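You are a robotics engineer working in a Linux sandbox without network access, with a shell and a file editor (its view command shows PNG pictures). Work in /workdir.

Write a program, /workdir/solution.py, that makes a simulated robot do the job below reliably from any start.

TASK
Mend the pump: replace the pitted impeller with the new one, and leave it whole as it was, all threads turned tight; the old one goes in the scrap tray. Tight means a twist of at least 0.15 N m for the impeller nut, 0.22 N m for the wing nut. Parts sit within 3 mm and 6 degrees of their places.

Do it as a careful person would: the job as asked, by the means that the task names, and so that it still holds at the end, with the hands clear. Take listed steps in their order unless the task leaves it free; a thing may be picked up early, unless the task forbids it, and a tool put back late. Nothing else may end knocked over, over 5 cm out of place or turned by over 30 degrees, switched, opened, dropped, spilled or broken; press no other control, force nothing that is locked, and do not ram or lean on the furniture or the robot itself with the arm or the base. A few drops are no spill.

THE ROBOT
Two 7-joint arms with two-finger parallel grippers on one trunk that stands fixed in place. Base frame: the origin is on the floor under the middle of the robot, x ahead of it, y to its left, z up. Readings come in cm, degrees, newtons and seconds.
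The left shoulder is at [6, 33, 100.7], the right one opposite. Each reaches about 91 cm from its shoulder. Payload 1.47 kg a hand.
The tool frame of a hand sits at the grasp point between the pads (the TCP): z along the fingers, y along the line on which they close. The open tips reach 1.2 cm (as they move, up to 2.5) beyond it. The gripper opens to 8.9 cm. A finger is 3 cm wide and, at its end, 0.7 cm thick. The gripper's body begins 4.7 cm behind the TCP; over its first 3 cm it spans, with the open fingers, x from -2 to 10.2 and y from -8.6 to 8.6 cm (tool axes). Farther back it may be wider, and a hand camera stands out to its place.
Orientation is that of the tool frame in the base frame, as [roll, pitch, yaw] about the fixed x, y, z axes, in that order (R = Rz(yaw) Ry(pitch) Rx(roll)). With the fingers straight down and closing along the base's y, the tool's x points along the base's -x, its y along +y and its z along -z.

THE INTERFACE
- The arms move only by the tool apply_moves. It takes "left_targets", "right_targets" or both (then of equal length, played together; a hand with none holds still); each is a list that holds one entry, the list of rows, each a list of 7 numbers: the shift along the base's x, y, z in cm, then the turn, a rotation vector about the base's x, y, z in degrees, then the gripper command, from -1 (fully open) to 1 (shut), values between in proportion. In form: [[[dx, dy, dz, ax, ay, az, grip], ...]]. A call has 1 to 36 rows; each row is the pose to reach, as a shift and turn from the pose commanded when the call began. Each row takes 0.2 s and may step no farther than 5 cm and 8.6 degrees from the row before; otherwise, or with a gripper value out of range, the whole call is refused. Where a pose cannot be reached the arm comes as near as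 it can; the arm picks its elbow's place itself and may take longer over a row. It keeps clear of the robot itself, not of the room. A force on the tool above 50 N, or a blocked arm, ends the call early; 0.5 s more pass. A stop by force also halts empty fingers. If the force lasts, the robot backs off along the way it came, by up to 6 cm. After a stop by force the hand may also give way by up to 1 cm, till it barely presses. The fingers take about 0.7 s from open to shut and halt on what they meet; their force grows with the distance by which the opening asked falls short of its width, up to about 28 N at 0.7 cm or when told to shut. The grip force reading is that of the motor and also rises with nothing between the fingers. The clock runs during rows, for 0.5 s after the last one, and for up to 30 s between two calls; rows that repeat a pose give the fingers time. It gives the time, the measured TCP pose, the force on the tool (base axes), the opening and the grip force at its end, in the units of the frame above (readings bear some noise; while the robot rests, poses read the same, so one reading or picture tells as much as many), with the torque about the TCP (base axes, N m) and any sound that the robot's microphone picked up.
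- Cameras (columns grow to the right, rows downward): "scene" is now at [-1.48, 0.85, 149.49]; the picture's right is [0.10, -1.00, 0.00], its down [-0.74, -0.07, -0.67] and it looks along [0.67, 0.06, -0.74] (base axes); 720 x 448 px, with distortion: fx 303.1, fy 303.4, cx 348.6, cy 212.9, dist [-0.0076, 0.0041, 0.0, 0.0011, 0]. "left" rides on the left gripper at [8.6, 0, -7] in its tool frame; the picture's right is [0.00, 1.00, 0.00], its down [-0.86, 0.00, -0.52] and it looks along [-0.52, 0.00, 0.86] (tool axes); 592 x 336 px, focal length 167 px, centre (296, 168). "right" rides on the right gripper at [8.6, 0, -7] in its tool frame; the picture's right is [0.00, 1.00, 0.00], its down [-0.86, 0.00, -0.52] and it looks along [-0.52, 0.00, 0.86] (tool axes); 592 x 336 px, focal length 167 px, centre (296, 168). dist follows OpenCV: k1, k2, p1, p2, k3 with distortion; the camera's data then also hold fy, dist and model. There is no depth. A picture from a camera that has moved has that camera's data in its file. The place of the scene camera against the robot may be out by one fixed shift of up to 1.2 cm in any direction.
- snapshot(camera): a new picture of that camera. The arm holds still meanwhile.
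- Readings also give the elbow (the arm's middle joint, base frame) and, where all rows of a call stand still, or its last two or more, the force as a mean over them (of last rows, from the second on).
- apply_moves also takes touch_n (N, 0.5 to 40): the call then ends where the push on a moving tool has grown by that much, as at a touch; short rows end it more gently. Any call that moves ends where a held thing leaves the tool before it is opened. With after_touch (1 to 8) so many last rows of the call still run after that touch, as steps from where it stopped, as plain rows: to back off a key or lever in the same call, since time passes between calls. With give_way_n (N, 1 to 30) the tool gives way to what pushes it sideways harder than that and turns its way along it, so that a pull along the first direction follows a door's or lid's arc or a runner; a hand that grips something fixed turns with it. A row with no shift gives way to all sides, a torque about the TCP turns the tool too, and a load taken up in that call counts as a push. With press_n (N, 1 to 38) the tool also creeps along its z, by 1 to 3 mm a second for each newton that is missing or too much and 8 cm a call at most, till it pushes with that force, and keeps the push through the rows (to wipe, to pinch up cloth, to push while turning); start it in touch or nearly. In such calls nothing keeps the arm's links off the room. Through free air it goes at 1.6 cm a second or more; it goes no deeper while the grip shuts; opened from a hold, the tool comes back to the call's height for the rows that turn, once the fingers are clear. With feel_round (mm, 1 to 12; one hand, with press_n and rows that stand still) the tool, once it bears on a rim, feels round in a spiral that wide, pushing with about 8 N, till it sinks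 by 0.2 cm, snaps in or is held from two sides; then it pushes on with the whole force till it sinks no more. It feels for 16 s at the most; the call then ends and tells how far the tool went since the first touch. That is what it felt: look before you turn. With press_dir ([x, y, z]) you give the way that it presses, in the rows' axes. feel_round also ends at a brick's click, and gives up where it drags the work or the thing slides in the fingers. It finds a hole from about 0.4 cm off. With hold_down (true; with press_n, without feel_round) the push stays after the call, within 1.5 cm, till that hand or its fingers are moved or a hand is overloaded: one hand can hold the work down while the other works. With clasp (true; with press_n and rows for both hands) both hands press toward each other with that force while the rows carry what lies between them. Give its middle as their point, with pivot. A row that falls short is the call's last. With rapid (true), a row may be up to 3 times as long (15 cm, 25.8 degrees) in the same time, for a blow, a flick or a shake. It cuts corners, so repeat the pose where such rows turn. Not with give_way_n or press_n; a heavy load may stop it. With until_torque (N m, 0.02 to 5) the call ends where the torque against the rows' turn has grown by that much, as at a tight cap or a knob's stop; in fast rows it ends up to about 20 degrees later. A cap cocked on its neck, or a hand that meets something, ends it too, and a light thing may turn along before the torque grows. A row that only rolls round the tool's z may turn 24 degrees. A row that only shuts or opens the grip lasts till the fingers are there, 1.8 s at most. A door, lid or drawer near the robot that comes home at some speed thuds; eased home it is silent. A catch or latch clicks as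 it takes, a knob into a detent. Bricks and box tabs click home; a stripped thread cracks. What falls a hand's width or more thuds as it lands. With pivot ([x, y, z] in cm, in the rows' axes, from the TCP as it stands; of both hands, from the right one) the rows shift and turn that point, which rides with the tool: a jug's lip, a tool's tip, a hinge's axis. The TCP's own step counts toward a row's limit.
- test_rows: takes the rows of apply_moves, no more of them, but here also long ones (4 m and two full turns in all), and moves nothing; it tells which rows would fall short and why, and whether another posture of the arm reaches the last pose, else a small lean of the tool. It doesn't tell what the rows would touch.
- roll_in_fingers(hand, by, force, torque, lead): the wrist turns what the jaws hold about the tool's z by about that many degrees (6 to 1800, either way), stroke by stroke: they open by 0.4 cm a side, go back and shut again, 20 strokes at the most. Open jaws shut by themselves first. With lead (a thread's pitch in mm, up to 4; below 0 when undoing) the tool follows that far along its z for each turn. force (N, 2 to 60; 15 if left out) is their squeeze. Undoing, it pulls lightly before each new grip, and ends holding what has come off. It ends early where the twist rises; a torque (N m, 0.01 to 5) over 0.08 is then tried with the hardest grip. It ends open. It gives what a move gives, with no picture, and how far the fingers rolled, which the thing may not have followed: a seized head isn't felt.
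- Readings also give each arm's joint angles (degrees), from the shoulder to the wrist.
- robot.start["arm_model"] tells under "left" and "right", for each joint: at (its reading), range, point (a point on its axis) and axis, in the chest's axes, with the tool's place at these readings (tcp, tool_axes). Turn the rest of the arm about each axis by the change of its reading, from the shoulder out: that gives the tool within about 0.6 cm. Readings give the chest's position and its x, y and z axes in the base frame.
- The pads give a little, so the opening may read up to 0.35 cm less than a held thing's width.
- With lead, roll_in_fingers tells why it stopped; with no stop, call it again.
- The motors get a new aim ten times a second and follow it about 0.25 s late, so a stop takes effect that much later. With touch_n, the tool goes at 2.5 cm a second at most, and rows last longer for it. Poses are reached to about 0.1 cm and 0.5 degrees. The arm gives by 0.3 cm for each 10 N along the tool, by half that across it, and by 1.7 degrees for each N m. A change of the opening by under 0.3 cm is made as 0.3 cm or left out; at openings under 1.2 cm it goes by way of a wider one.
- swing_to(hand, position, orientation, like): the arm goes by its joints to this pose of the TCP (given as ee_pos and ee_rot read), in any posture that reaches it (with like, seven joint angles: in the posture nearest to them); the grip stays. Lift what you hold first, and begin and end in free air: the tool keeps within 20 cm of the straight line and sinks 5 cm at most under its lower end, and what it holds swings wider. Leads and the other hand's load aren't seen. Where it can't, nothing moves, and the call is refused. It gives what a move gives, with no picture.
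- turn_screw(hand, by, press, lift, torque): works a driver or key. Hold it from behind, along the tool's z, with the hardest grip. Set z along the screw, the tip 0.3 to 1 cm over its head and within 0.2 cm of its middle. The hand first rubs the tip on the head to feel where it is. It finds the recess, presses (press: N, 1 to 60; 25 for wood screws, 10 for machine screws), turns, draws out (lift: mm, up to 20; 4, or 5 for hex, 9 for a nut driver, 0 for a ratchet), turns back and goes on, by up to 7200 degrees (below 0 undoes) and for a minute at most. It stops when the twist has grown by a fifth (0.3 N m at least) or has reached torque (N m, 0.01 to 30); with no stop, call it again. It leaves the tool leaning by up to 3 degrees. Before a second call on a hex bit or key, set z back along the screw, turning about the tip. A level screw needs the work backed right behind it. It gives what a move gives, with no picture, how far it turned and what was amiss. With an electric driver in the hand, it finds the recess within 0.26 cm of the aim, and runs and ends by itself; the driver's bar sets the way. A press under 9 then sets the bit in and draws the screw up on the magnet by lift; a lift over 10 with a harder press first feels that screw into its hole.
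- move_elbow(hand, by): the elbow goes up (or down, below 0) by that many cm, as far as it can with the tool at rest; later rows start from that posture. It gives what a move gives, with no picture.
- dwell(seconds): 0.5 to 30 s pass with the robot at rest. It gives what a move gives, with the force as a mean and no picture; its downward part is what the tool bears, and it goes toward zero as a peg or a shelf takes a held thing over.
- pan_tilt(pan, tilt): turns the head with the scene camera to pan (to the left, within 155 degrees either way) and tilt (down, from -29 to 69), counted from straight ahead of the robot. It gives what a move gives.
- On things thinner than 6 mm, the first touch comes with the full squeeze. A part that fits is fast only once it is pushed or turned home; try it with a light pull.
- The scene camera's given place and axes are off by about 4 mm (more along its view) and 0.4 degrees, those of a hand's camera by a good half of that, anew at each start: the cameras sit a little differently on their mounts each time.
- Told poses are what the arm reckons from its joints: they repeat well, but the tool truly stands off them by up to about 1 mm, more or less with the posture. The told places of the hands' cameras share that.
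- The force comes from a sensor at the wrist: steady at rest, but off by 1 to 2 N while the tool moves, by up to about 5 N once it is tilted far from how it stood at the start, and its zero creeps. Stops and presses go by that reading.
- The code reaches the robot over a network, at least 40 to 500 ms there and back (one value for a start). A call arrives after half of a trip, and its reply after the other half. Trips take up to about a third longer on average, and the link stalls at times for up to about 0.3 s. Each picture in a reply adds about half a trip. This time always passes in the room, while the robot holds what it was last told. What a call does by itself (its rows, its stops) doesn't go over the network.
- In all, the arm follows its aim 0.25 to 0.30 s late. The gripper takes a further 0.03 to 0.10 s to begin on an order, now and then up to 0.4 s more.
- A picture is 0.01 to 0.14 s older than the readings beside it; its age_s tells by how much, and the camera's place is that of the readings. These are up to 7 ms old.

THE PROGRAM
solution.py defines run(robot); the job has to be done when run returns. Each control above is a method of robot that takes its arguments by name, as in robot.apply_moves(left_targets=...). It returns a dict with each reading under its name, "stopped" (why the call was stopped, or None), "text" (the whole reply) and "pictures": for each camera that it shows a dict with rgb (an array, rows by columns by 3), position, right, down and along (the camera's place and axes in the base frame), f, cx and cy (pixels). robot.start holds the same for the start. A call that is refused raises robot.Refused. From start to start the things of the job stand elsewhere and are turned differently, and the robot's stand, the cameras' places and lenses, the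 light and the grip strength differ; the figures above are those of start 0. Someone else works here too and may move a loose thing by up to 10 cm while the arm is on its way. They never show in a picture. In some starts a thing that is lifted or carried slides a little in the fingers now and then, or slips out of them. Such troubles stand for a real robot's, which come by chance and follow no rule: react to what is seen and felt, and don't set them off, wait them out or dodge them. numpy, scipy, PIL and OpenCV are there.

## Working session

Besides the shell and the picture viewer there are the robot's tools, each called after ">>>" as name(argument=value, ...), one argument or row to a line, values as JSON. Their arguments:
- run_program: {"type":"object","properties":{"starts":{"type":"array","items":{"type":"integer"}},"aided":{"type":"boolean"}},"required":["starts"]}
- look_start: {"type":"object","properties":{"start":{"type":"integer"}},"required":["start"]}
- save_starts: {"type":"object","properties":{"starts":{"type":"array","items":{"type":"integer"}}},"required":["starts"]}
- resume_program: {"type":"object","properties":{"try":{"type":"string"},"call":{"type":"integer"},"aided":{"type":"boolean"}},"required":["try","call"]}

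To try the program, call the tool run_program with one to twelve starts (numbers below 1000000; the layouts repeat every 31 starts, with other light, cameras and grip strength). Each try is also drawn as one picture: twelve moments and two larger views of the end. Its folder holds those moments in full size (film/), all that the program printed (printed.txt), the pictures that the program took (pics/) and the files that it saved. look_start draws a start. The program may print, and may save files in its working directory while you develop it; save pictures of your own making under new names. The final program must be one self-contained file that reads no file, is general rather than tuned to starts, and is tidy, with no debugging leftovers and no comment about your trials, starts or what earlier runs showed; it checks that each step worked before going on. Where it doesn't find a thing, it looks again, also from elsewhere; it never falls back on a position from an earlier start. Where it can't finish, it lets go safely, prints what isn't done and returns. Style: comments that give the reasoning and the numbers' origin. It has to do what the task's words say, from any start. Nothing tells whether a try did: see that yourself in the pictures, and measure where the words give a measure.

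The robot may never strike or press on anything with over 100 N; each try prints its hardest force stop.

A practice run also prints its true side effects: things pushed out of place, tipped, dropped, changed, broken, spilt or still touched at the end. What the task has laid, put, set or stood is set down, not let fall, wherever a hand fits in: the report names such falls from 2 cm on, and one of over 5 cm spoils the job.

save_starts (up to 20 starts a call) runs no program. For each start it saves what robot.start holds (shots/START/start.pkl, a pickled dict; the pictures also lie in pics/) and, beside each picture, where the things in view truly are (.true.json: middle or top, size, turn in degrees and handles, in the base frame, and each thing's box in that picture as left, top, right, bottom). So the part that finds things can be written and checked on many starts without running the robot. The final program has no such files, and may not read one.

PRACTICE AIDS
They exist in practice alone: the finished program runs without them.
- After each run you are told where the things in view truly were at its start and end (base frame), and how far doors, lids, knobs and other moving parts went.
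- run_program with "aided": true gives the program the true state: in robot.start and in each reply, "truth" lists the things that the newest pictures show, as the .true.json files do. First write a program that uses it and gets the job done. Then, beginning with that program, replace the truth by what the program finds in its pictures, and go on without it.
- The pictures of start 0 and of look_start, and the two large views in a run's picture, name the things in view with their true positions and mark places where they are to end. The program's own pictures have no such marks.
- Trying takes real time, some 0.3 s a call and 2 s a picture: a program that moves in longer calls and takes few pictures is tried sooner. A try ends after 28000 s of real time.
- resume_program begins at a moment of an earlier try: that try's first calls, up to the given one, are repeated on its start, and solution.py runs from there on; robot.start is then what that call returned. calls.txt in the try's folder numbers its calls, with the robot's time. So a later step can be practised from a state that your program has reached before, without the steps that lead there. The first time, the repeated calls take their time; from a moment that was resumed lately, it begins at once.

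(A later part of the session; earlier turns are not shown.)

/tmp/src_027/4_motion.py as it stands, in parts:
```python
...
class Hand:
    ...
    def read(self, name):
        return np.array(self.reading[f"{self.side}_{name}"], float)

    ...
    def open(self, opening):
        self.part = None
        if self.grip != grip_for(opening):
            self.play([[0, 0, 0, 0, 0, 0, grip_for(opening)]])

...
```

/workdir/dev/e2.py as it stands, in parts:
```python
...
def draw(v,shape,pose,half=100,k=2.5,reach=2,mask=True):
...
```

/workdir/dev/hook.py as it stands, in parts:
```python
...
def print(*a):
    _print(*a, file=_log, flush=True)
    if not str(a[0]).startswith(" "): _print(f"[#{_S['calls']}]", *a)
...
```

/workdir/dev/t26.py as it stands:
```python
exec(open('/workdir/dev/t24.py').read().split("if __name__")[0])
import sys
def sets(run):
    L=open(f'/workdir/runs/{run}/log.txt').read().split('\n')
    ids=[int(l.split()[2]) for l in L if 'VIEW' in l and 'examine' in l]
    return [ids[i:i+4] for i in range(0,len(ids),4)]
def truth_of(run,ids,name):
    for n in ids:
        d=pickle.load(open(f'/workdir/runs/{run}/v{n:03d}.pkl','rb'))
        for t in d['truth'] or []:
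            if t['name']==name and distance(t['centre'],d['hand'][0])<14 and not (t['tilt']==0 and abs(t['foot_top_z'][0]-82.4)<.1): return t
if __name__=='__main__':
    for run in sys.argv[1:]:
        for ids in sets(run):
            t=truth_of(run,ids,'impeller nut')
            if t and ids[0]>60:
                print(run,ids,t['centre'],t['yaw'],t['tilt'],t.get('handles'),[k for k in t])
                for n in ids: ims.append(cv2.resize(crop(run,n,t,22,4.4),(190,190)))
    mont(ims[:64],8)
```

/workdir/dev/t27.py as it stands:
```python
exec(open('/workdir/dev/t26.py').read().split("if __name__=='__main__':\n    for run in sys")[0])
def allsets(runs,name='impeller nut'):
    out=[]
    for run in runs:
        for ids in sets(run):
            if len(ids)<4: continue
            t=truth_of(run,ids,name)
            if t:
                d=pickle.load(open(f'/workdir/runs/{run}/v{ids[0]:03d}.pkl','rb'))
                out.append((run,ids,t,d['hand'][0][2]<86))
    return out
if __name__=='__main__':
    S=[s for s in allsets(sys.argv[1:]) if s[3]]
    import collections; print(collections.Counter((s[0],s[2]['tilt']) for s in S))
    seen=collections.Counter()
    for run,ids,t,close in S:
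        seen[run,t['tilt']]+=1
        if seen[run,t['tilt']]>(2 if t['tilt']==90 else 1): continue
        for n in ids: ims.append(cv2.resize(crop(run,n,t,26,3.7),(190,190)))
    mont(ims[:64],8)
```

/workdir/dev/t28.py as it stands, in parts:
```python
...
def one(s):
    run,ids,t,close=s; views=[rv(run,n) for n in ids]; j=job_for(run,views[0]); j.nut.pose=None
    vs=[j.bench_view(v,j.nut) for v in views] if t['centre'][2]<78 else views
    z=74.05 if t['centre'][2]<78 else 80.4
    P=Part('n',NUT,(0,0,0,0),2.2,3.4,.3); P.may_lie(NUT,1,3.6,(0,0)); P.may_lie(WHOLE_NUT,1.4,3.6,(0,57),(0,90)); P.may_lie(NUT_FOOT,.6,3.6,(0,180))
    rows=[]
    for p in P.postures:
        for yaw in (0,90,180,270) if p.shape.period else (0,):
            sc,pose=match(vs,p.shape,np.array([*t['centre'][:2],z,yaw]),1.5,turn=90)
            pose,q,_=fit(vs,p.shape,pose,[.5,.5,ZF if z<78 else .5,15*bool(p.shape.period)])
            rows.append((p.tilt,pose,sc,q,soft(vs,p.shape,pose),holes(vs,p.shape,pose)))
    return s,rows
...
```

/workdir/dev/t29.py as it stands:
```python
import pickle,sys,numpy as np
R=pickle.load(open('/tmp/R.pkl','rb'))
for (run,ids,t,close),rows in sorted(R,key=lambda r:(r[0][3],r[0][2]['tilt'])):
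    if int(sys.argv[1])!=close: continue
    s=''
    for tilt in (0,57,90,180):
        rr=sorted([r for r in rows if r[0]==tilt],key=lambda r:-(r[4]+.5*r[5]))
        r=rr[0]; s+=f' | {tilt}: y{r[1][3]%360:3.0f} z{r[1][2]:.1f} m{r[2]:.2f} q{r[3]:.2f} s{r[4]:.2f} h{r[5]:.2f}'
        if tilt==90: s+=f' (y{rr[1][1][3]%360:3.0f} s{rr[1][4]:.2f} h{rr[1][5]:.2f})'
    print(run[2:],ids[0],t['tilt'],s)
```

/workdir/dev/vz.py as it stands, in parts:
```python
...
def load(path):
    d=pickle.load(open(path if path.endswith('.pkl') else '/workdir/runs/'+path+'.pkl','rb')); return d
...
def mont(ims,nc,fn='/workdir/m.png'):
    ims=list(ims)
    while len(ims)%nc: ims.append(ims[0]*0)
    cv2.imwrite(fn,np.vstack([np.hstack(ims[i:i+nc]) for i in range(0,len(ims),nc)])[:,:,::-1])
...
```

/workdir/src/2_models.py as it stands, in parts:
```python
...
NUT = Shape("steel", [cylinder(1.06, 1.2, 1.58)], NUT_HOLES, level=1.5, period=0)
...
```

```bash
cd /workdir && python3 dev/t29.py 0; cat dev/e3.py dev/e2.py | head -60
```

```text
5_start10 103 0  | 0: y  0 z74.0 m0.64 q0.59 s0.45 h0.95 | 57: y327 z74.0 m0.80 q0.56 s0.42 h0.16 | 90: y 49 z74.0 m0.78 q0.69 s0.52 h-0.13 (y304 s0.50 h-0.12) | 180: y  0 z74.0 m0.68 q0.84 s0.71 h0.94
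5_start10 116 0  | 0: y  0 z74.0 m0.62 q0.57 s0.43 h0.90 | 57: y175 z74.0 m0.80 q0.58 s0.40 h0.22 | 90: y227 z74.0 m0.78 q0.67 s0.51 h-0.10 (y121 s0.50 h-0.12) | 180: y  0 z74.0 m0.66 q0.83 s0.68 h0.88
5_start5 104 0  | 0: y  0 z74.1 m0.60 q0.98 s0.87 h0.99 | 57: y122 z74.1 m0.80 q0.57 s0.43 h0.12 | 90: y196 z74.1 m0.76 q0.64 s0.48 h-0.18 (y 18 s0.45 h-0.22) | 180: y  0 z74.1 m0.54 q0.81 s0.58 h0.98
5_start5 109 0  | 0: y  0 z74.1 m0.62 q0.99 s0.87 h0.98 | 57: y290 z74.1 m0.81 q0.61 s0.43 h0.01 | 90: y284 z74.1 m0.77 q0.67 s0.46 h-0.28 (y 15 s0.47 h-0.33) | 180: y  0 z74.1 m0.56 q0.81 s0.56 h0.98
5_start5 129 0  | 0: y  0 z74.1 m0.59 q0.98 s0.86 h0.98 | 57: y300 z74.1 m0.79 q0.60 s0.47 h-0.03 | 90: y196 z74.1 m0.75 q0.67 s0.47 h-0.17 (y106 s0.49 h-0.22) | 180: y  0 z74.1 m0.54 q0.76 s0.56 h0.98
6_start22 34 0  | 0: y  0 z74.0 m0.66 q0.57 s0.42 h0.98 | 57: y185 z74.0 m0.81 q0.59 s0.40 h0.28 | 90: y328 z74.0 m0.79 q0.62 s0.47 h-0.08 (y 58 s0.47 h-0.23) | 180: y  0 z74.0 m0.71 q0.81 s0.60 h0.97
6_start22 44 0  | 0: y  0 z74.1 m0.72 q1.00 s0.88 h0.99 | 57: y310 z74.1 m0.81 q0.56 s0.41 h0.05 | 90: y 31 z74.1 m0.79 q0.64 s0.45 h-0.30 (y300 s0.43 h-0.30) | 180: y  0 z74.1 m0.64 q0.76 s0.59 h0.99
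7_start13 34 0  | 0: y  0 z74.0 m0.52 q0.44 s0.34 h0.94 | 57: y 29 z74.0 m0.72 q0.51 s0.37 h0.27 | 90: y139 z74.0 m0.69 q0.54 s0.39 h-0.04 (y318 s0.38 h-0.09) | 180: y  0 z74.0 m0.53 q0.70 s0.50 h0.92
7_start13 42 0  | 0: y  0 z74.1 m0.76 q0.98 s0.81 h1.00 | 57: y233 z74.1 m0.82 q0.56 s0.29 h0.64 | 90: y318 z74.1 m0.78 q0.60 s0.48 h-0.19 (y138 s0.46 h-0.23) | 180: y  0 z74.1 m0.67 q0.77 s0.60 h1.00
7_start13 78 0  | 0: y  0 z74.0 m0.55 q0.45 s0.36 h0.94 | 57: y210 z74.0 m0.76 q0.51 s0.39 h0.25 | 90: y165 z74.0 m0.73 q0.53 s0.40 h-0.10 (y 77 s0.42 h-0.17) | 180: y  0 z74.0 m0.54 q0.68 s0.50 h0.92
7_start22 34 0  | 0: y  0 z74.0 m0.67 q0.61 s0.43 h0.98 | 57: y 25 z74.0 m0.81 q0.52 s0.35 h0.21 | 90: y317 z74.0 m0.80 q0.63 s0.46 h-0.11 (y134 s0.43 h-0.09) | 180: y  0 z74.0 m0.72 q0.83 s0.59 h0.97
7_start22 52 0  | 0: y  0 z74.0 m0.65 q0.54 s0.40 h0.96 | 57: y159 z74.0 m0.81 q0.53 s0.36 h0.34 | 90: y136 z74.0 m0.78 q0.57 s0.42 h-0.04 (y314 s0.43 h-0.12) | 180: y  0 z74.0 m0.70 q0.82 s0.56 h0.95
7_start22 70 0  | 0: y  0 z74.0 m0.65 q0.55 s0.41 h0.96 | 57: y 35 z74.0 m0.80 q0.53 s0.40 h0.22 | 90: y135 z74.0 m0.78 q0.58 s0.42 h-0.05 (y330 s0.40 h-0.14) | 180: y  0 z74.0 m0.70 q0.79 s0.56 h0.94
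7_start22 88 0  | 0: y  0 z74.0 m0.65 q0.57 s0.42 h0.97 | 57: y174 z74.0 m0.81 q0.57 s0.37 h0.35 | 90: y315 z74.0 m0.79 q0.62 s0.45 h-0.11 (y148 s0.44 h-0.12) | 180: y  0 z74.0 m0.70 q0.82 s0.58 h0.96
7_start22 106 0  | 0: y  0 z74.0 m0.64 q0.56 s0.40 h0.98 | 57: y 41 z74.0 m0.79 q0.51 s0.37 h0.25 | 90: y137 z74.0 m0.78 q0.57 s0.42 h-0.07 (y317 s0.42 h-0.13) | 180: y  0 z74.0 m0.69 q0.80 s0.55 h0.97
7_start22 115 0  | 0: y  0 z74.1 m0.71 q1.00 s0.91 h0.99 | 57: y122 z74.1 m0.81 q0.51 s0.38 h0.11 | 90: y298 z74.1 m0.79 q0.68 s0.50 h-0.26 (y121 s0.49 h-0.27) | 180: y  0 z74.1 m0.63 q0.82 s0.58 h0.99
7_start5 34 0  | 0: y  0 z74.0 m0.71 q1.00 s0.85 h1.00 | 57: y175 z74.1 m0.81 q0.49 s0.36 h0.14 | 90: y150 z74.1 m0.77 q0.64 s0.47 h-0.11 (y 61 s0.49 h-0.34) | 180: y  0 z74.1 m0.63 q0.83 s0.59 h1.00
7_start5 52 0  | 0: y  0 z74.1 m0.63 q1.00 s0.88 h0.98 | 57: y315 z74.1 m0.79 q0.56 s0.45 h-0.00 | 90: y301 z74.1 m0.76 q0.64 s0.49 h-0.24 (y313 s0.46 h-0.25) | 180: y  0 z74.1 m0.57 q0.81 s0.56 h0.98
7_start5 70 0  | 0: y  0 z74.0 m0.74 q1.00 s0.82 h1.00 | 57: y112 z74.1 m0.83 q0.55 s0.38 h0.10 | 90: y164 z74.1 m0.81 q0.67 s0.49 h-0.09 (y 75 s0.48 h-0.31) | 180: y  0 z74.1 m0.67 q0.79 s0.57 h1.00
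7_start5 88 0  | 0: y  0 z74.1 m0.63 q0.99 s0.84 h0.99 | 57: y179 z74.1 m0.80 q0.51 s0.41 h0.04 | 90: y239 z74.1 m0.76 q0.65 s0.47 h-0.24 (y 59 s0.46 h-0.27) | 180: y  0 z74.1 m0.57 q0.75 s0.55 h0.98
7_start5 106 0  | 0: y  0 z74.1 m0.63 q1.00 s0.85 h0.99 | 57: y 44 z74.1 m0.79 q0.56 s0.39 h0.12 | 90: y237 z74.1 m0.76 q0.63 s0.47 h-0.26 (y316 s0.44 h-0.25) | 180: y  0 z74.1 m0.58 q0.74 s0.56 h0.99
7_start13 87 54  | 0: y  0 z74.0 m0.71 q0.60 s0.42 h-0.15 | 57: y209 z74.0 m0.82 q0.76 s0.59 h0.67 | 90: y119 z74.1 m0.79 q0.70 s0.50 h0.03 (y303 s0.50 h-0.02) | 180: y  0 z74.0 m0.71 q0.56 s0.40 h-0.14
7_start22 43 54  | 0: y  0 z74.0 m0.74 q0.58 s0.45 h-0.20 | 57: y215 z74.0 m0.86 q0.77 s0.60 h0.79 | 90: y318 z74.0 m0.83 q0.71 s0.54 h0.01 (y133 s0.53 h-0.04) | 180: y  0 z74.0 m0.73 q0.68 s0.50 h-0.25
7_start22 124 54  | 0: y  0 z74.0 m0.74 q0.58 s0.43 h-0.22 | 57: y205 z74.1 m0.86 q0.80 s0.61 h0.83 | 90: y117 z74.1 m0.83 q0.66 s0.50 h0.04 (y305 s0.50 h0.00) | 180: y  0 z74.1 m0.71 q0.60 s0.42 h-0.25
5_start5 114 55  | 0: y  0 z74.0 m0.73 q0.61 s0.45 h-0.31 | 57: y210 z74.1 m0.87 q0.79 s0.59 h0.48 | 90: y313 z74.1 m0.82 q0.81 s0.58 h-0.03 (y306 s0.56 h-0.01) | 180: y  0 z74.1 m0.70 q0.65 s0.48 h-0.34
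7_start22 61 55  | 0: y  0 z74.0 m0.73 q0.57 s0.44 h-0.30 | 57: y227 z74.1 m0.88 q0.85 s0.63 h0.71 | 90: y319 z74.1 m0.84 q0.73 s0.54 h-0.05 (y136 s0.53 h-0.08) | 180: y  0 z74.1 m0.72 q0.65 s0.46 h-0.31
7_start5 43 55  | 0: y  0 z74.0 m0.69 q0.48 s0.33 h0.09 | 57: y137 z74.0 m0.79 q0.76 s0.51 h0.59 | 90: y139 z74.0 m0.77 q0.65 s0.47 h0.08 (y 39 s0.44 h0.03) | 180: y  0 z74.0 m0.71 q0.57 s0.41 h-0.08
5_start10 98 90  | 0: y  0 z74.0 m0.71 q0.27 s0.21 h-0.53 | 57: y324 z74.0 m0.77 q0.61 s0.21 h-0.09 | 90: y 63 z74.0 m0.81 q0.44 s0.35 h-0.25 (y318 s0.25 h-0.13) | 180: y  0 z74.0 m0.79 q0.39 s0.28 h-0.56
5_start10 111 90  | 0: y  0 z74.0 m0.78 q0.35 s0.25 h-0.41 | 57: y317 z74.1 m0.77 q0.59 s0.33 h-0.12 | 90: y314 z74.1 m0.79 q0.52 s0.36 h0.04 (y170 s0.39 h-0.02) | 180: y  0 z74.1 m0.70 q0.44 s0.31 h-0.45
5_start13 104 90  | 0: y  0 z74.0 m0.81 q0.37 s0.29 h-0.51 | 57: y308 z74.0 m0.79 q0.58 s0.35 h-0.16 | 90: y180 z74.0 m0.81 q0.66 s0.50 h0.12 (y 11 s0.42 h-0.09) | 180: y  0 z74.0 m0.75 q0.44 s0.32 h-0.53
5_start5 94 90  | 0: y  0 z74.0 m0.81 q0.31 s0.22 h-0.51 | 57: y252 z74.0 m0.82 q0.57 s0.27 h-0.27 | 90: y151 z74.0 m0.83 q0.55 s0.40 h-0.10 (y 45 s0.29 h-0.06) | 180: y  0 z74.1 m0.74 q0.39 s0.28 h-0.50
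5_start5 99 90  | 0: y  0 z74.0 m0.79 q0.36 s0.27 h-0.50 | 57: y343 z74.1 m0.81 q0.60 s0.32 h-0.17 | 90: y251 z74.1 m0.82 q0.58 s0.47 h-0.12 (y216 s0.33 h0.10) | 180: y  0 z74.1 m0.72 q0.41 s0.29 h-0.52
5_start5 119 90  | 0: y  0 z74.0 m0.82 q0.33 s0.22 h-0.55 | 57: y 51 z74.0 m0.82 q0.57 s0.25 h-0.27 | 90: y161 z74.0 m0.83 q0.60 s0.40 h-0.12 (y120 s0.29 h0.07) | 180: y  0 z74.1 m0.76 q0.39 s0.26 h-0.55
5_start5 124 90  | 0: y  0 z74.0 m0.80 q0.39 s0.28 h-0.48 | 57: y343 z74.1 m0.81 q0.57 s0.30 h-0.18 | 90: y218 z74.1 m0.81 q0.56 s0.38 h0.08 (y 32 s0.37 h0.02) | 180: y  0 z74.1 m0.71 q0.44 s0.32 h-0.50
6_start22 25 90  | 0: y  0 z74.0 m0.79 q0.45 s0.31 h-0.47 | 57: y323 z74.1 m0.79 q0.57 s0.28 h-0.12 | 90: y209 z74.0 m0.81 q0.62 s0.40 h0.07 (y221 s0.39 h-0.12) | 180: y  0 z74.1 m0.75 q0.48 s0.34 h-0.38
7_start13 25 90  | 0: y  0 z74.0 m0.82 q0.41 s0.29 h-0.42 | 57: y311 z74.0 m0.77 q0.57 s0.33 h-0.13 | 90: y195 z74.0 m0.81 q0.67 s0.53 h0.09 (y 14 s0.44 h0.06) | 180: y  0 z74.0 m0.75 q0.49 s0.35 h-0.52
7_start13 51 90  | 0: y  0 z74.0 m0.79 q0.37 s0.28 h-0.56 | 57: y220 z74.0 m0.76 q0.51 s0.31 h-0.01 | 90: y238 z74.1 m0.79 q0.58 s0.41 h0.27 (y213 s0.38 h0.14) | 180: y  0 z74.1 m0.73 q0.46 s0.34 h-0.51
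7_start13 69 90  | 0: y  0 z74.0 m0.66 q0.31 s0.21 h-0.52 | 57: y204 z74.0 m0.76 q0.54 s0.24 h-0.33 | 90: y 90 z74.0 m0.77 q0.42 s0.30 h-0.09 (y239 s0.28 h-0.09) | 180: y  0 z74.0 m0.72 q0.29 s0.20 h-0.53
7_start22 25 90  | 0: y  0 z74.0 m0.79 q0.38 s0.26 h-0.49 | 57: y312 z74.0 m0.77 q0.54 s0.30 h-0.12 | 90: y208 z74.0 m0.79 q0.58 s0.43 h0.03 (y105 s0.35 h-0.14) | 180: y  0 z74.1 m0.74 q0.42 s0.28 h-0.41
7_start22 79 90  | 0: y  0 z74.1 m0.79 q0.44 s0.27 h-0.56 | 57: y295 z74.0 m0.79 q0.59 s0.28 h-0.24 | 90: y 26 z74.1 m0.80 q0.52 s0.36 h-0.13 (y209 s0.36 h-0.14) | 180: y  0 z74.1 m0.74 q0.37 s0.25 h-0.49
7_start22 97 90  | 0: y  0 z74.1 m0.79 q0.43 s0.30 h-0.59 | 57: y175 z74.1 m0.79 q0.57 s0.30 h-0.15 | 90: y208 z74.1 m0.80 q0.56 s0.36 h0.13 (y 31 s0.35 h0.06) | 180: y  0 z74.1 m0.73 q0.40 s0.29 h-0.46
7_start5 25 90  | 0: y  0 z74.0 m0.79 q0.39 s0.26 h-0.49 | 57: y306 z74.0 m0.81 q0.61 s0.31 h-0.10 | 90: y181 z74.1 m0.82 q0.59 s0.40 h0.17 (y 17 s0.37 h-0.07) | 180: y  0 z74.1 m0.71 q0.42 s0.32 h-0.51
7_start5 61 90  | 0: y  0 z74.0 m0.79 q0.32 s0.22 h-0.54 | 57: y339 z74.0 m0.79 q0.61 s0.31 h-0.15 | 90: y224 z74.1 m0.80 q0.51 s0.32 h0.14 (y117 s0.35 h-0.06) | 180: y  0 z74.1 m0.71 q0.40 s0.30 h-0.53
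7_start5 79 90  | 0: y  0 z74.0 m0.82 q0.26 s0.21 h-0.51 | 57: y 39 z74.0 m0.79 q0.56 s0.28 h-0.12 | 90: y166 z74.0 m0.83 q0.52 s0.43 h0.17 (y 59 s0.32 h-0.10) | 180: y  0 z74.0 m0.78 q0.40 s0.31 h-0.50
7_start5 97 90  | 0: y  0 z74.0 m0.83 q0.39 s0.25 h-0.44 | 57: y 42 z74.0 m0.81 q0.59 s0.30 h-0.27 | 90: y166 z74.0 m0.84 q0.59 s0.46 h-0.06 (y344 s0.38 h-0.16) | 180: y  0 z74.0 m0.80 q0.41 s0.31 h-0.50
7_start5 115 90  | 0: y  0 z74.0 m0.82 q0.35 s0.26 h-0.55 | 57: y265 z74.0 m0.81 q0.60 s0.32 h-0.23 | 90: y165 z74.0 m0.84 q0.61 s0.45 h-0.03 (y270 s0.37 h-0.10) | 180: y  0 z74.0 m0.78 q0.45 s0.33 h-0.52
5_start10 129 114  | 0: y  0 z80.2 m0.59 q0.46 s0.33 h-0.48 | 57: y266 z80.5 m0.66 q0.63 s0.46 h0.02 | 90: y256 z80.5 m0.64 q0.59 s0.42 h-0.05 (y 75 s0.41 h-0.04) | 180: y  0 z80.6 m0.54 q0.43 s0.32 h-0.57
5_start10 88 180  | 0: y  0 z80.0 m0.57 q0.91 s0.73 h0.99 | 57: y 18 z80.1 m0.72 q0.59 s0.45 h-0.12 | 90: y241 z80.1 m0.69 q0.59 s0.42 h-0.17 (y330 s0.39 h-0.16) | 180: y  0 z80.3 m0.63 q0.89 s0.74 h0.99
5_start10 93 180  | 0: y  0 z74.0 m0.61 q0.99 s0.77 h0.99 | 57: y178 z74.0 m0.81 q0.67 s0.49 h-0.19 | 90: y254 z74.0 m0.76 q0.77 s0.60 h-0.14 (y 74 s0.59 h-0.15) | 180: y  0 z74.1 m0.58 q0.99 s0.84 h0.99
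5_start10 134 180  | 0: y  0 z74.0 m0.67 q0.88 s0.67 h0.98 | 57: y 48 z74.0 m0.82 q0.58 s0.35 h0.03 | 90: y257 z74.0 m0.80 q0.73 s0.55 h-0.09 (y 78 s0.52 h-0.15) | 180: y  0 z74.1 m0.66 q0.96 s0.76 h0.98
5_start10 144 180  | 0: y  0 z74.0 m0.61 q0.98 s0.77 h0.99 | 57: y  2 z74.0 m0.82 q0.71 s0.51 h-0.05 | 90: y 73 z74.0 m0.77 q0.76 s0.61 h-0.12 (y341 s0.55 h-0.11) | 180: y  0 z74.1 m0.57 q0.99 s0.84 h0.99
7_start13 60 180  | 0: y  0 z74.0 m0.49 q0.31 s0.24 h0.90 | 57: y359 z74.0 m0.70 q0.40 s0.27 h0.26 | 90: y165 z74.0 m0.68 q0.37 s0.29 h-0.04 (y342 s0.27 h-0.03) | 180: y  0 z74.0 m0.56 q0.47 s0.35 h0.90
exec(open('/workdir/dev/e2.py').read()); exec(open('/workdir/src/5_job.py').read())
cv2.setNumThreads(1)
NAMES={'wing nut':0,'pump cover':2,'impeller nut':3,'pitted impeller':4,'new impeller':5}
class FakeRobot: start={'chest position':[0,0,100.7],'arm_model':{s:{'point':[[6,33*k,0]]} for s,k in(('left',1),('right',-1))},'left_ee_pos':[0,0,0],'left_ee_rot':[180,0,180],'right_ee_pos':[0,0,0],'right_ee_rot':[180,0,180]}
def job_for(run,v):
    """a Job whose state is the truth at that view"""
    j=Job(FakeRobot); t0=rv(run,2).d['truth']
    c=[t for t in t0 if t['name']=='pump cover'][0]; j.pump=np.array([*c['centre'][:2],81.4,c['yaw']]); j.bench=74.0
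    for h in j.hands: h.pump=j.pump
    j.tray=np.array([0,100,74.,0]); k=0
    for t in v.d['truth'] or []:
        if t['name']=='scrap tray' and 'centre' in t: j.tray=np.array([*t['centre'][:2],74,t['yaw']])
        if t['name'] in NAMES:
            p=j.parts[NAMES[t['name']]+(k if t['name']=='wing nut' else 0)]; k+=t['name']=='wing nut'
            p.pose=np.array([*t['centre'][:2],t['foot_top_z'][0],t['yaw']]); p.true=t
    return j
import sys,glob,pickle; sys.path.insert(0,'/workdir/dev')
import numpy as np
for f in ['1_head','2_models','3_vision','4_motion']: exec(open(f'/workdir/src/{f}.py').read())
from vz import mont
np.set_printoptions(precision=3,suppress=True,linewidth=200)
def rv(run,n):
    d=pickle.load(open(f'/workdir/runs/{run}/v{n:03d}.pkl','rb')); p=dict(d['pic']); p['rgb']=cv2.imdecode(np.frombuffer(p['png'],np.uint8),cv2.IMREAD_COLOR)
    h=d['hand']; h=h and (h[0],Rotation.from_quat(h[1]),h[2])
    v=View(p,d['mount'],h); v.raw=p['rgb']; v.d=d; v.name=f'{run}:{n}'; v.hand=h; return v
def tr(v,name):
    return [x for x in (v.d['truth'] or []) if x['name'].startswith(name)]
def draw(v,shape,pose,half=100,k=2.5,reach=2,mask=True):
    pose=np.array(pose,float)
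    uv=v.project(pose[:3]+[0,0,shape.level]); off=half-uv
    M=np.array([[k,0,off[0]*k],[0,k,off[1]*k]],float)
    src=v.raw.copy()
    if mask: src[...,2]=np.where(v.clear>0,src[...,2],np.minimum(255,src[...,2]+50.))
    im=cv2.warpAffine(src,M,(int(2*half*k),int(2*half*k)),flags=cv2.INTER_CUBIC); im=(255*(im/255.)**0.8).astype(np.uint8)
    pts,n,px,w=find_edges(v,shape,pose,reach)
    for q,e,ww in zip(v.project(placed(pts,pose)),px,w):
        cv2.circle(im,tuple(np.int32(np.round((q+off)*k))),1,(0,255,255),-1)
        if ww>0.3: cv2.circle(im,tuple(np.int32(np.round((e+off)*k))),1,(255,0,255),-1)
    cv2.putText(im,v.name[-28:],(5,18),0,0.5,(255,255,0),1); return im
```

```bash
cd /workdir && cat > dev/t30.py <<'EOF'
exec(open('/workdir/dev/t27.py').read().split("if __name__=='__main__':\n    S=")[0])
R=pickle.load(open('/tmp/R.pkl','rb'))
want={('027_start13',38),('027_start13',46),('027_start13',82),('027_start13',64),('027_start22',34),('027_start22',115),('027_start13',34),('027_start13',42)}
for (run,ids,t,close),rows in R:
    if (run,ids[0]) in want:
        print(run,ids,t['centre'],t['tilt'],[ (r[0],r[1]) for r in rows if r[0] in(0,180)])
        for n in ids:
            v=rv(run,n); ims.append(cv2.resize(draw(v,NUT,rows[0][1],half=26,k=3.7),(190,190)))
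mont(ims[:64],8)
EOF
python3 dev/t30.py; cat dev/vz.py | head -20
```

```text
027_start13 [34, 35, 36, 37] [51.0, 0.1, 74.8] 0 [(0, array([51.136,  0.13 , 73.977,  0.   ])), (180, array([51.136,  0.121, 74.011,  0.   ]))]
027_start13 [38, 39, 40, 41] [51.0, 0.1, 74.8] 0 [(0, array([51.024,  0.026, 74.068,  0.   ])), (180, array([51.003,  0.065, 74.177,  0.   ]))]
027_start13 [42, 43, 44, 45] [56.3, 7.3, 74.8] 0 [(0, array([56.385,  7.22 , 74.051,  0.   ])), (180, array([56.424,  7.255, 74.102,  0.   ]))]
027_start13 [46, 47, 48, 49] [56.3, 7.3, 74.8] 0 [(0, array([56.369,  7.385, 73.941,  0.   ])), (180, array([56.355,  7.384, 74.101,  0.   ]))]
027_start13 [64, 65, 66, 67] [54.4, 14.9, 74.8] 180 [(0, array([54.475, 15.036, 73.852,  0.   ])), (180, array([54.441, 15.04 , 73.875,  0.   ]))]
027_start13 [82, 83, 84, 85] [53.8, 14.9, 74.8] 0 [(0, array([53.904, 14.946, 73.938,  0.   ])), (180, array([53.899, 14.965, 74.104,  0.   ]))]
027_start22 [34, 35, 36, 37] [51.2, -7.3, 74.8] 0 [(0, array([51.141, -7.334, 73.977,  0.   ])), (180, array([51.15 , -7.332, 74.021,  0.   ]))]
027_start22 [115, 116, 117, 118] [52.0, -7.3, 74.8] 0 [(0, array([51.967, -7.195, 74.074,  0.   ])), (180, array([51.981, -7.185, 74.11 ,  0.   ]))]
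import numpy as np, cv2, pickle, glob
from scipy.spatial.transform import Rotation as Rot
np.set_printoptions(precision=3,suppress=True,linewidth=200)
def load(path):
    d=pickle.load(open(path if path.endswith('.pkl') else '/workdir/runs/'+path+'.pkl','rb')); return d
class V:
    def __init__(s,p,dm=None):
        s.rgb=p['rgb']; s.pos=np.array(p['position'],float)
        s.R=np.array([p['right'],p['down'],p['along']],float).T
        u,_,vt=np.linalg.svd(s.R); s.R=u@vt
        s.f=p['f']; s.cx=p['cx']; s.cy=p['cy']
        if dm is not None:
            s.pos=s.pos+s.R@dm[:3]; s.R=s.R@Rot.from_rotvec(dm[3:],degrees=True).as_matrix()
    def proj(s,P):
        q=(np.asarray(P,float)-s.pos)@s.R
        return np.stack([s.cx+s.f*q[...,0]/q[...,2],s.cy+s.f*q[...,1]/q[...,2]],-1)
    def ortho(s,c,z,half,res=0.02,yaw=0):
        a=np.arange(-half,half,res); X,Y=np.meshgrid(a,-a)
        cs,sn=np.cos(np.radians(yaw)),np.sin(np.radians(yaw))
        P=np.stack([c[0]+cs*X-sn*Y,c[1]+sn*X+cs*Y,np.full_like(X,z)],-1); uv=s.proj(P).astype(np.float32)
```

```bash
cd /workdir && grep -n "def mont" -A8 dev/vz.py; ls -la m.png
```

```text
24:def mont(ims,nc,fn='/workdir/m.png'):
25-    ims=list(ims)
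26-    while len(ims)%nc: ims.append(ims[0]*0)
27-    cv2.imwrite(fn,np.vstack([np.hstack(ims[i:i+nc]) for i in range(0,len(ims),nc)])[:,:,::-1])
28-def grid(im,half,res,step=1):
29-    im=im.copy(); n=im.shape[0]
30-    for k in np.arange(-int(half),int(half)+.01,step):
31-        for j in np.arange(-int(half),int(half)+.01,step):
32-            cv2.circle(im,(int(round((k+half)/res)),int(round((half-j)/res))),1,(0,255,255) if (k or j) else (255,0,255),-1)
-rw-r--r-- 1 agent agent 1245275 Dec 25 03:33 m.png
```

View /workdir/m.png

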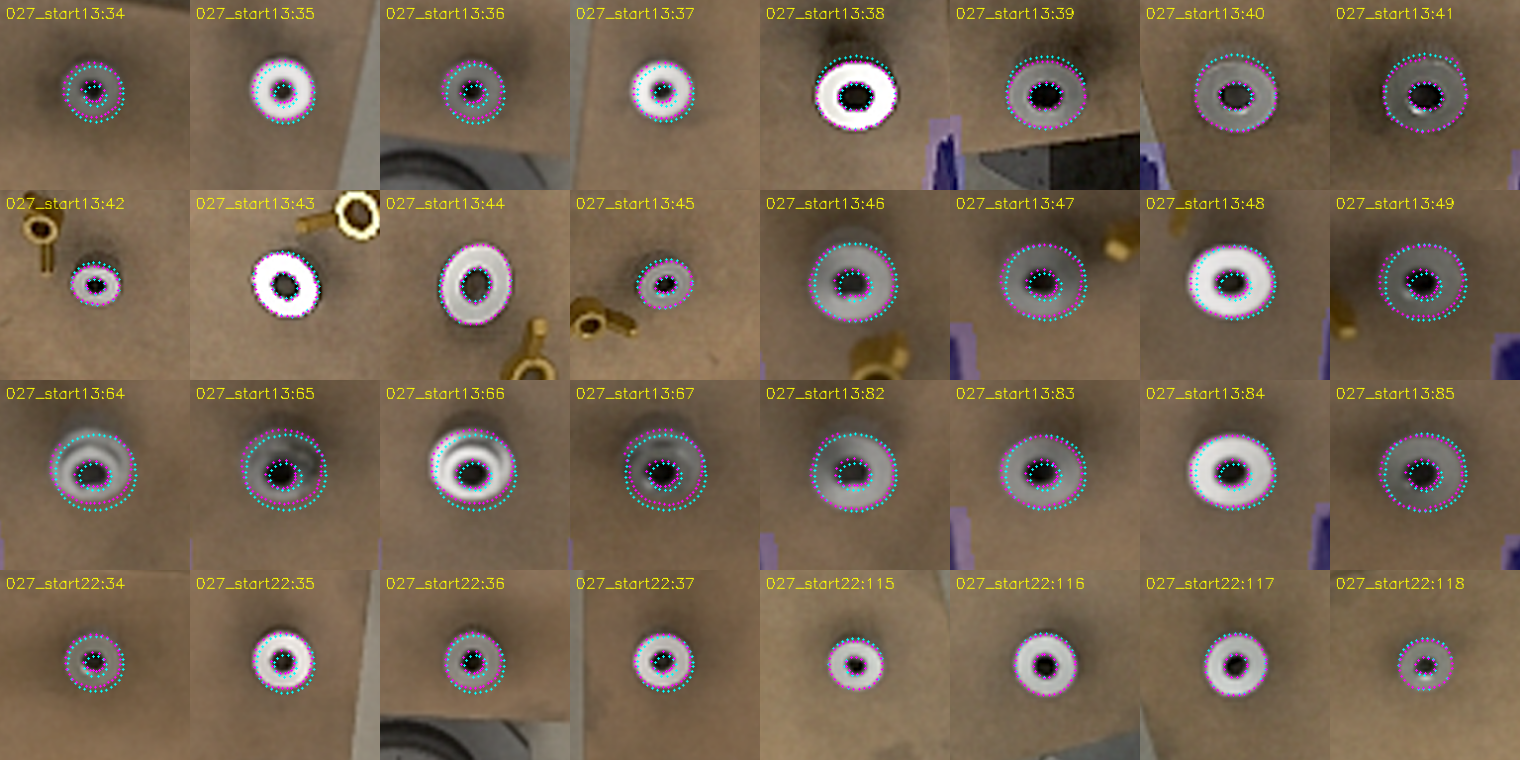

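```bash
cd /workdir && sed -i 's/15\*bool(p.shape.period)\])/15*bool(p.shape.period)],views[0].d["mount"])/' dev/t28.py && cat > dev/t31.py <<'EOF'
import pickle,sys,numpy as np
R=pickle.load(open('/tmp/R.pkl','rb'))
for (run,ids,t,close),rows in sorted(R,key=lambda r:(r[0][3],r[0][2]['tilt'])):
    if int(sys.argv[1])!=close: continue
    f=lambda r:r[2]+r[3]+.3*r[5]
    b={tilt:max([r for r in rows if r[0]==tilt],key=f) for tilt in (0,57,90,180)}
    o=sorted(b,key=lambda k:-f(b[k]))
    print(run[2:],ids[0],t['tilt'],'->',o[0],f'{f(b[o[0]]):.2f} y{b[o[0]][1][3]%360:.0f} q{b[o[0]][3]:.2f}','| next',o[1],f'{f(b[o[1]]):.2f} q{b[o[1]][3]:.2f}', 'err %.2f'%np.hypot(*(b[o[0]][1][:2]-t['centre'][:2])), '' if abs(o[0]-t['tilt'])<10 else 'WRONG')
EOF
time python3 dev/t28.py 0.1 025_start10 025_start13 025_start5 026_start13 026_start22 026_start5 026_start7 027_start13 027_start22 027_start5 027_start7; python3 dev/t31.py 1;echo; python3 dev/t31.py 0
```

```text
6_start22 38 0 -> 0 1.91 y0 q0.83 | next 180 1.69 q0.69 err 0.15 
6_start22 48 0 -> 0 1.91 y0 q0.83 | next 180 1.69 q0.71 err 0.06 
7_start13 38 0 -> 0 1.85 y0 q0.81 | next 180 1.59 q0.67 err 0.08 
7_start13 46 0 -> 0 1.91 y0 q0.96 | next 180 1.70 q0.78 err 0.11 
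7_start13 82 0 -> 0 1.93 y0 q0.96 | next 180 1.71 q0.78 err 0.13 
7_start22 38 0 -> 0 1.87 y0 q0.80 | next 180 1.64 q0.70 err 0.05 
7_start22 56 0 -> 0 1.88 y0 q0.81 | next 180 1.66 q0.69 err 0.04 
7_start22 74 0 -> 0 1.91 y0 q0.83 | next 180 1.67 q0.70 err 0.08 
7_start22 92 0 -> 0 1.89 y0 q0.81 | next 180 1.70 q0.71 err 0.08 
7_start22 110 0 -> 0 1.90 y0 q0.82 | next 180 1.68 q0.70 err 0.08 
7_start22 119 0 -> 0 1.90 y0 q0.83 | next 180 1.67 q0.69 err 0.13 
7_start5 38 0 -> 0 1.93 y0 q0.89 | next 180 1.70 q0.75 err 0.10 
7_start5 56 0 -> 0 1.92 y0 q0.88 | next 180 1.68 q0.74 err 0.08 
7_start5 74 0 -> 0 1.93 y0 q0.87 | next 180 1.71 q0.75 err 0.08 
7_start5 92 0 -> 0 1.91 y0 q0.86 | next 180 1.66 q0.71 err 0.09 
7_start5 110 0 -> 0 1.89 y0 q0.85 | next 180 1.68 q0.72 err 0.08 
7_start13 91 54 -> 57 1.87 y206 q0.85 | next 90 1.37 q0.57 err 0.40 
7_start22 47 54 -> 57 1.91 y228 q0.85 | next 90 1.37 q0.48 err 0.46 
7_start22 128 54 -> 57 1.80 y208 q0.80 | next 90 1.34 q0.51 err 0.50 
7_start22 65 55 -> 57 1.93 y226 q0.86 | next 90 1.43 q0.58 err 0.47 
7_start5 47 55 -> 57 1.75 y133 q0.79 | next 90 1.19 q0.41 err 0.53 
6_start22 29 90 -> 90 1.69 y208 q0.64 | next 57 1.29 q0.49 err 0.69 
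7_start13 29 90 -> 90 1.80 y192 q0.76 | next 57 1.28 q0.47 err 0.59 
7_start13 55 90 -> 90 1.55 y229 q0.65 | next 57 1.25 q0.46 err 0.46 
7_start13 73 90 -> 90 1.62 y335 q0.68 | next 57 1.25 q0.55 err 0.64 
7_start22 29 90 -> 90 1.62 y207 q0.66 | next 57 1.24 q0.44 err 0.64 
7_start22 83 90 -> 90 1.45 y197 q0.59 | next 57 1.24 q0.52 err 0.69 
7_start22 101 90 -> 90 1.57 y211 q0.65 | next 57 1.32 q0.54 err 0.66 
7_start5 29 90 -> 90 1.66 y182 q0.70 | next 57 1.28 q0.50 err 0.59 
7_start5 65 90 -> 90 1.59 y221 q0.65 | next 57 1.30 q0.51 err 0.62 
7_start5 83 90 -> 90 1.80 y167 q0.75 | next 57 1.38 q0.55 err 0.67 
7_start5 101 90 -> 90 1.83 y162 q0.78 | next 57 1.30 q0.51 err 0.66 
7_start5 119 90 -> 90 1.84 y166 q0.78 | next 57 1.40 q0.55 err 0.64 
7_start13 64 180 -> 180 1.95 y0 q0.94 | next 0 1.70 q0.92 err 0.15 

5_start10 103 0 -> 0 1.94 y0 q1.00 | next 180 1.86 q0.88 err 0.07 
5_start10 116 0 -> 0 1.92 y0 q0.99 | next 180 1.86 q0.90 err 0.08 
5_start5 104 0 -> 0 1.87 y0 q0.98 | next 180 1.73 q0.93 err 0.05 
5_start5 109 0 -> 0 1.90 y0 q0.98 | next 180 1.71 q0.90 err 0.05 
5_start5 129 0 -> 0 1.87 y0 q0.98 | next 180 1.71 q0.93 err 0.09 
6_start22 34 0 -> 0 1.96 y0 q1.00 | next 180 1.92 q0.90 err 0.10 
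6_start22 44 0 -> 0 2.01 y0 q1.00 | next 180 1.91 q0.91 err 0.05 
7_start13 34 0 -> 0 1.82 y0 q1.00 | next 180 1.74 q0.91 err 0.12 
7_start13 42 0 -> 0 2.04 y0 q0.98 | next 180 1.89 q0.87 err 0.15 
7_start13 78 0 -> 0 1.85 y0 q1.00 | next 180 1.73 q0.89 err 0.14 
7_start22 34 0 -> 0 1.97 y0 q1.00 | next 180 1.93 q0.90 err 0.07 
7_start22 52 0 -> 180 1.95 y0 q0.92 | next 0 1.94 q0.99 err 0.09 WRONG
7_start22 70 0 -> 0 1.93 y0 q0.98 | next 180 1.91 q0.89 err 0.04 
7_start22 88 0 -> 0 1.94 y0 q0.99 | next 180 1.93 q0.90 err 0.03 
7_start22 106 0 -> 0 1.94 y0 q1.00 | next 180 1.92 q0.91 err 0.03 
7_start22 115 0 -> 0 2.01 y0 q1.00 | next 180 1.91 q0.93 err 0.11 
7_start5 34 0 -> 0 2.01 y0 q1.00 | next 180 1.84 q0.88 err 0.09 
7_start5 52 0 -> 0 1.92 y0 q1.00 | next 180 1.73 q0.90 err 0.08 
7_start5 70 0 -> 0 2.04 y0 q1.00 | next 180 1.90 q0.90 err 0.05 
7_start5 88 0 -> 0 1.91 y0 q0.99 | next 180 1.74 q0.91 err 0.04 
7_start5 106 0 -> 0 1.92 y0 q0.99 | next 180 1.70 q0.87 err 0.06 
7_start13 87 54 -> 57 1.76 y209 q0.75 | next 90 1.52 q0.73 err 0.50 
7_start22 43 54 -> 57 1.89 y222 q0.81 | next 90 1.56 q0.72 err 0.46 
7_start22 124 54 -> 57 1.87 y214 q0.80 | next 90 1.54 q0.70 err 0.51 
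5_start5 114 55 -> 57 1.86 y212 q0.84 | next 90 1.61 q0.82 err 0.50 
7_start22 61 55 -> 57 1.92 y227 q0.85 | next 90 1.57 q0.75 err 0.47 
7_start5 43 55 -> 57 1.75 y136 q0.76 | next 90 1.50 q0.71 err 0.54 
5_start10 98 90 -> 90 1.41 y60 q0.61 | next 57 1.40 q0.66 err 0.64 
5_start10 111 90 -> 57 1.34 y281 q0.60 | next 90 1.31 q0.50 err 0.50 WRONG
5_start13 104 90 -> 90 1.54 y179 q0.69 | next 57 1.33 q0.59 err 0.64 
5_start5 94 90 -> 90 1.37 y152 q0.56 | next 57 1.34 q0.56 err 0.65 
5_start5 99 90 -> 90 1.39 y230 q0.57 | next 57 1.36 q0.59 err 0.62 
5_start5 119 90 -> 90 1.48 y161 q0.67 | next 57 1.33 q0.57 err 0.67 
5_start5 124 90 -> 90 1.43 y229 q0.63 | next 57 1.34 q0.59 err 0.67 
6_start22 25 90 -> 90 1.46 y204 q0.65 | next 57 1.34 q0.60 err 0.65 
7_start13 25 90 -> 90 1.48 y193 q0.62 | next 57 1.32 q0.59 err 0.59 
7_start13 51 90 -> 90 1.39 y223 q0.54 | next 57 1.35 q0.59 err 0.56 
7_start13 69 90 -> 57 1.36 y71 q0.59 | next 90 1.29 q0.50 err 0.63 WRONG
7_start22 25 90 -> 90 1.43 y205 q0.61 | next 57 1.28 q0.54 err 0.62 
7_start22 79 90 -> 57 1.28 y99 q0.59 | next 90 1.27 q0.48 err 0.60 WRONG
7_start22 97 90 -> 57 1.35 y175 q0.62 | next 90 1.34 q0.50 err 0.81 WRONG
7_start5 25 90 -> 90 1.49 y177 q0.67 | next 57 1.41 q0.63 err 0.59 
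7_start5 61 90 -> 90 1.40 y222 q0.55 | next 57 1.37 q0.61 err 0.57 
7_start5 79 90 -> 90 1.57 y163 q0.66 | next 57 1.38 q0.64 err 0.67 
7_start5 97 90 -> 90 1.44 y165 q0.62 | next 57 1.32 q0.59 err 0.65 
7_start5 115 90 -> 90 1.45 y169 q0.60 | next 57 1.35 q0.63 err 0.64 
5_start10 129 114 -> 57 1.28 y266 q0.61 | next 90 1.22 q0.61 err 0.46 WRONG
5_start10 88 180 -> 180 1.81 y0 q0.89 | next 0 1.77 q0.90 err 0.08 
5_start10 93 180 -> 0 1.90 y0 q0.99 | next 180 1.87 q0.99 err 0.15 WRONG
5_start10 134 180 -> 180 1.90 y0 q0.95 | next 0 1.86 q0.90 err 0.15 
5_start10 144 180 -> 0 1.90 y0 q0.99 | next 180 1.86 q0.99 err 0.10 WRONG
7_start13 60 180 -> 180 1.91 y0 q1.00 | next 0 1.79 q1.00 err 0.14 
real	2m2.351s
user	3m56.393s
sys	0m1.012s
```

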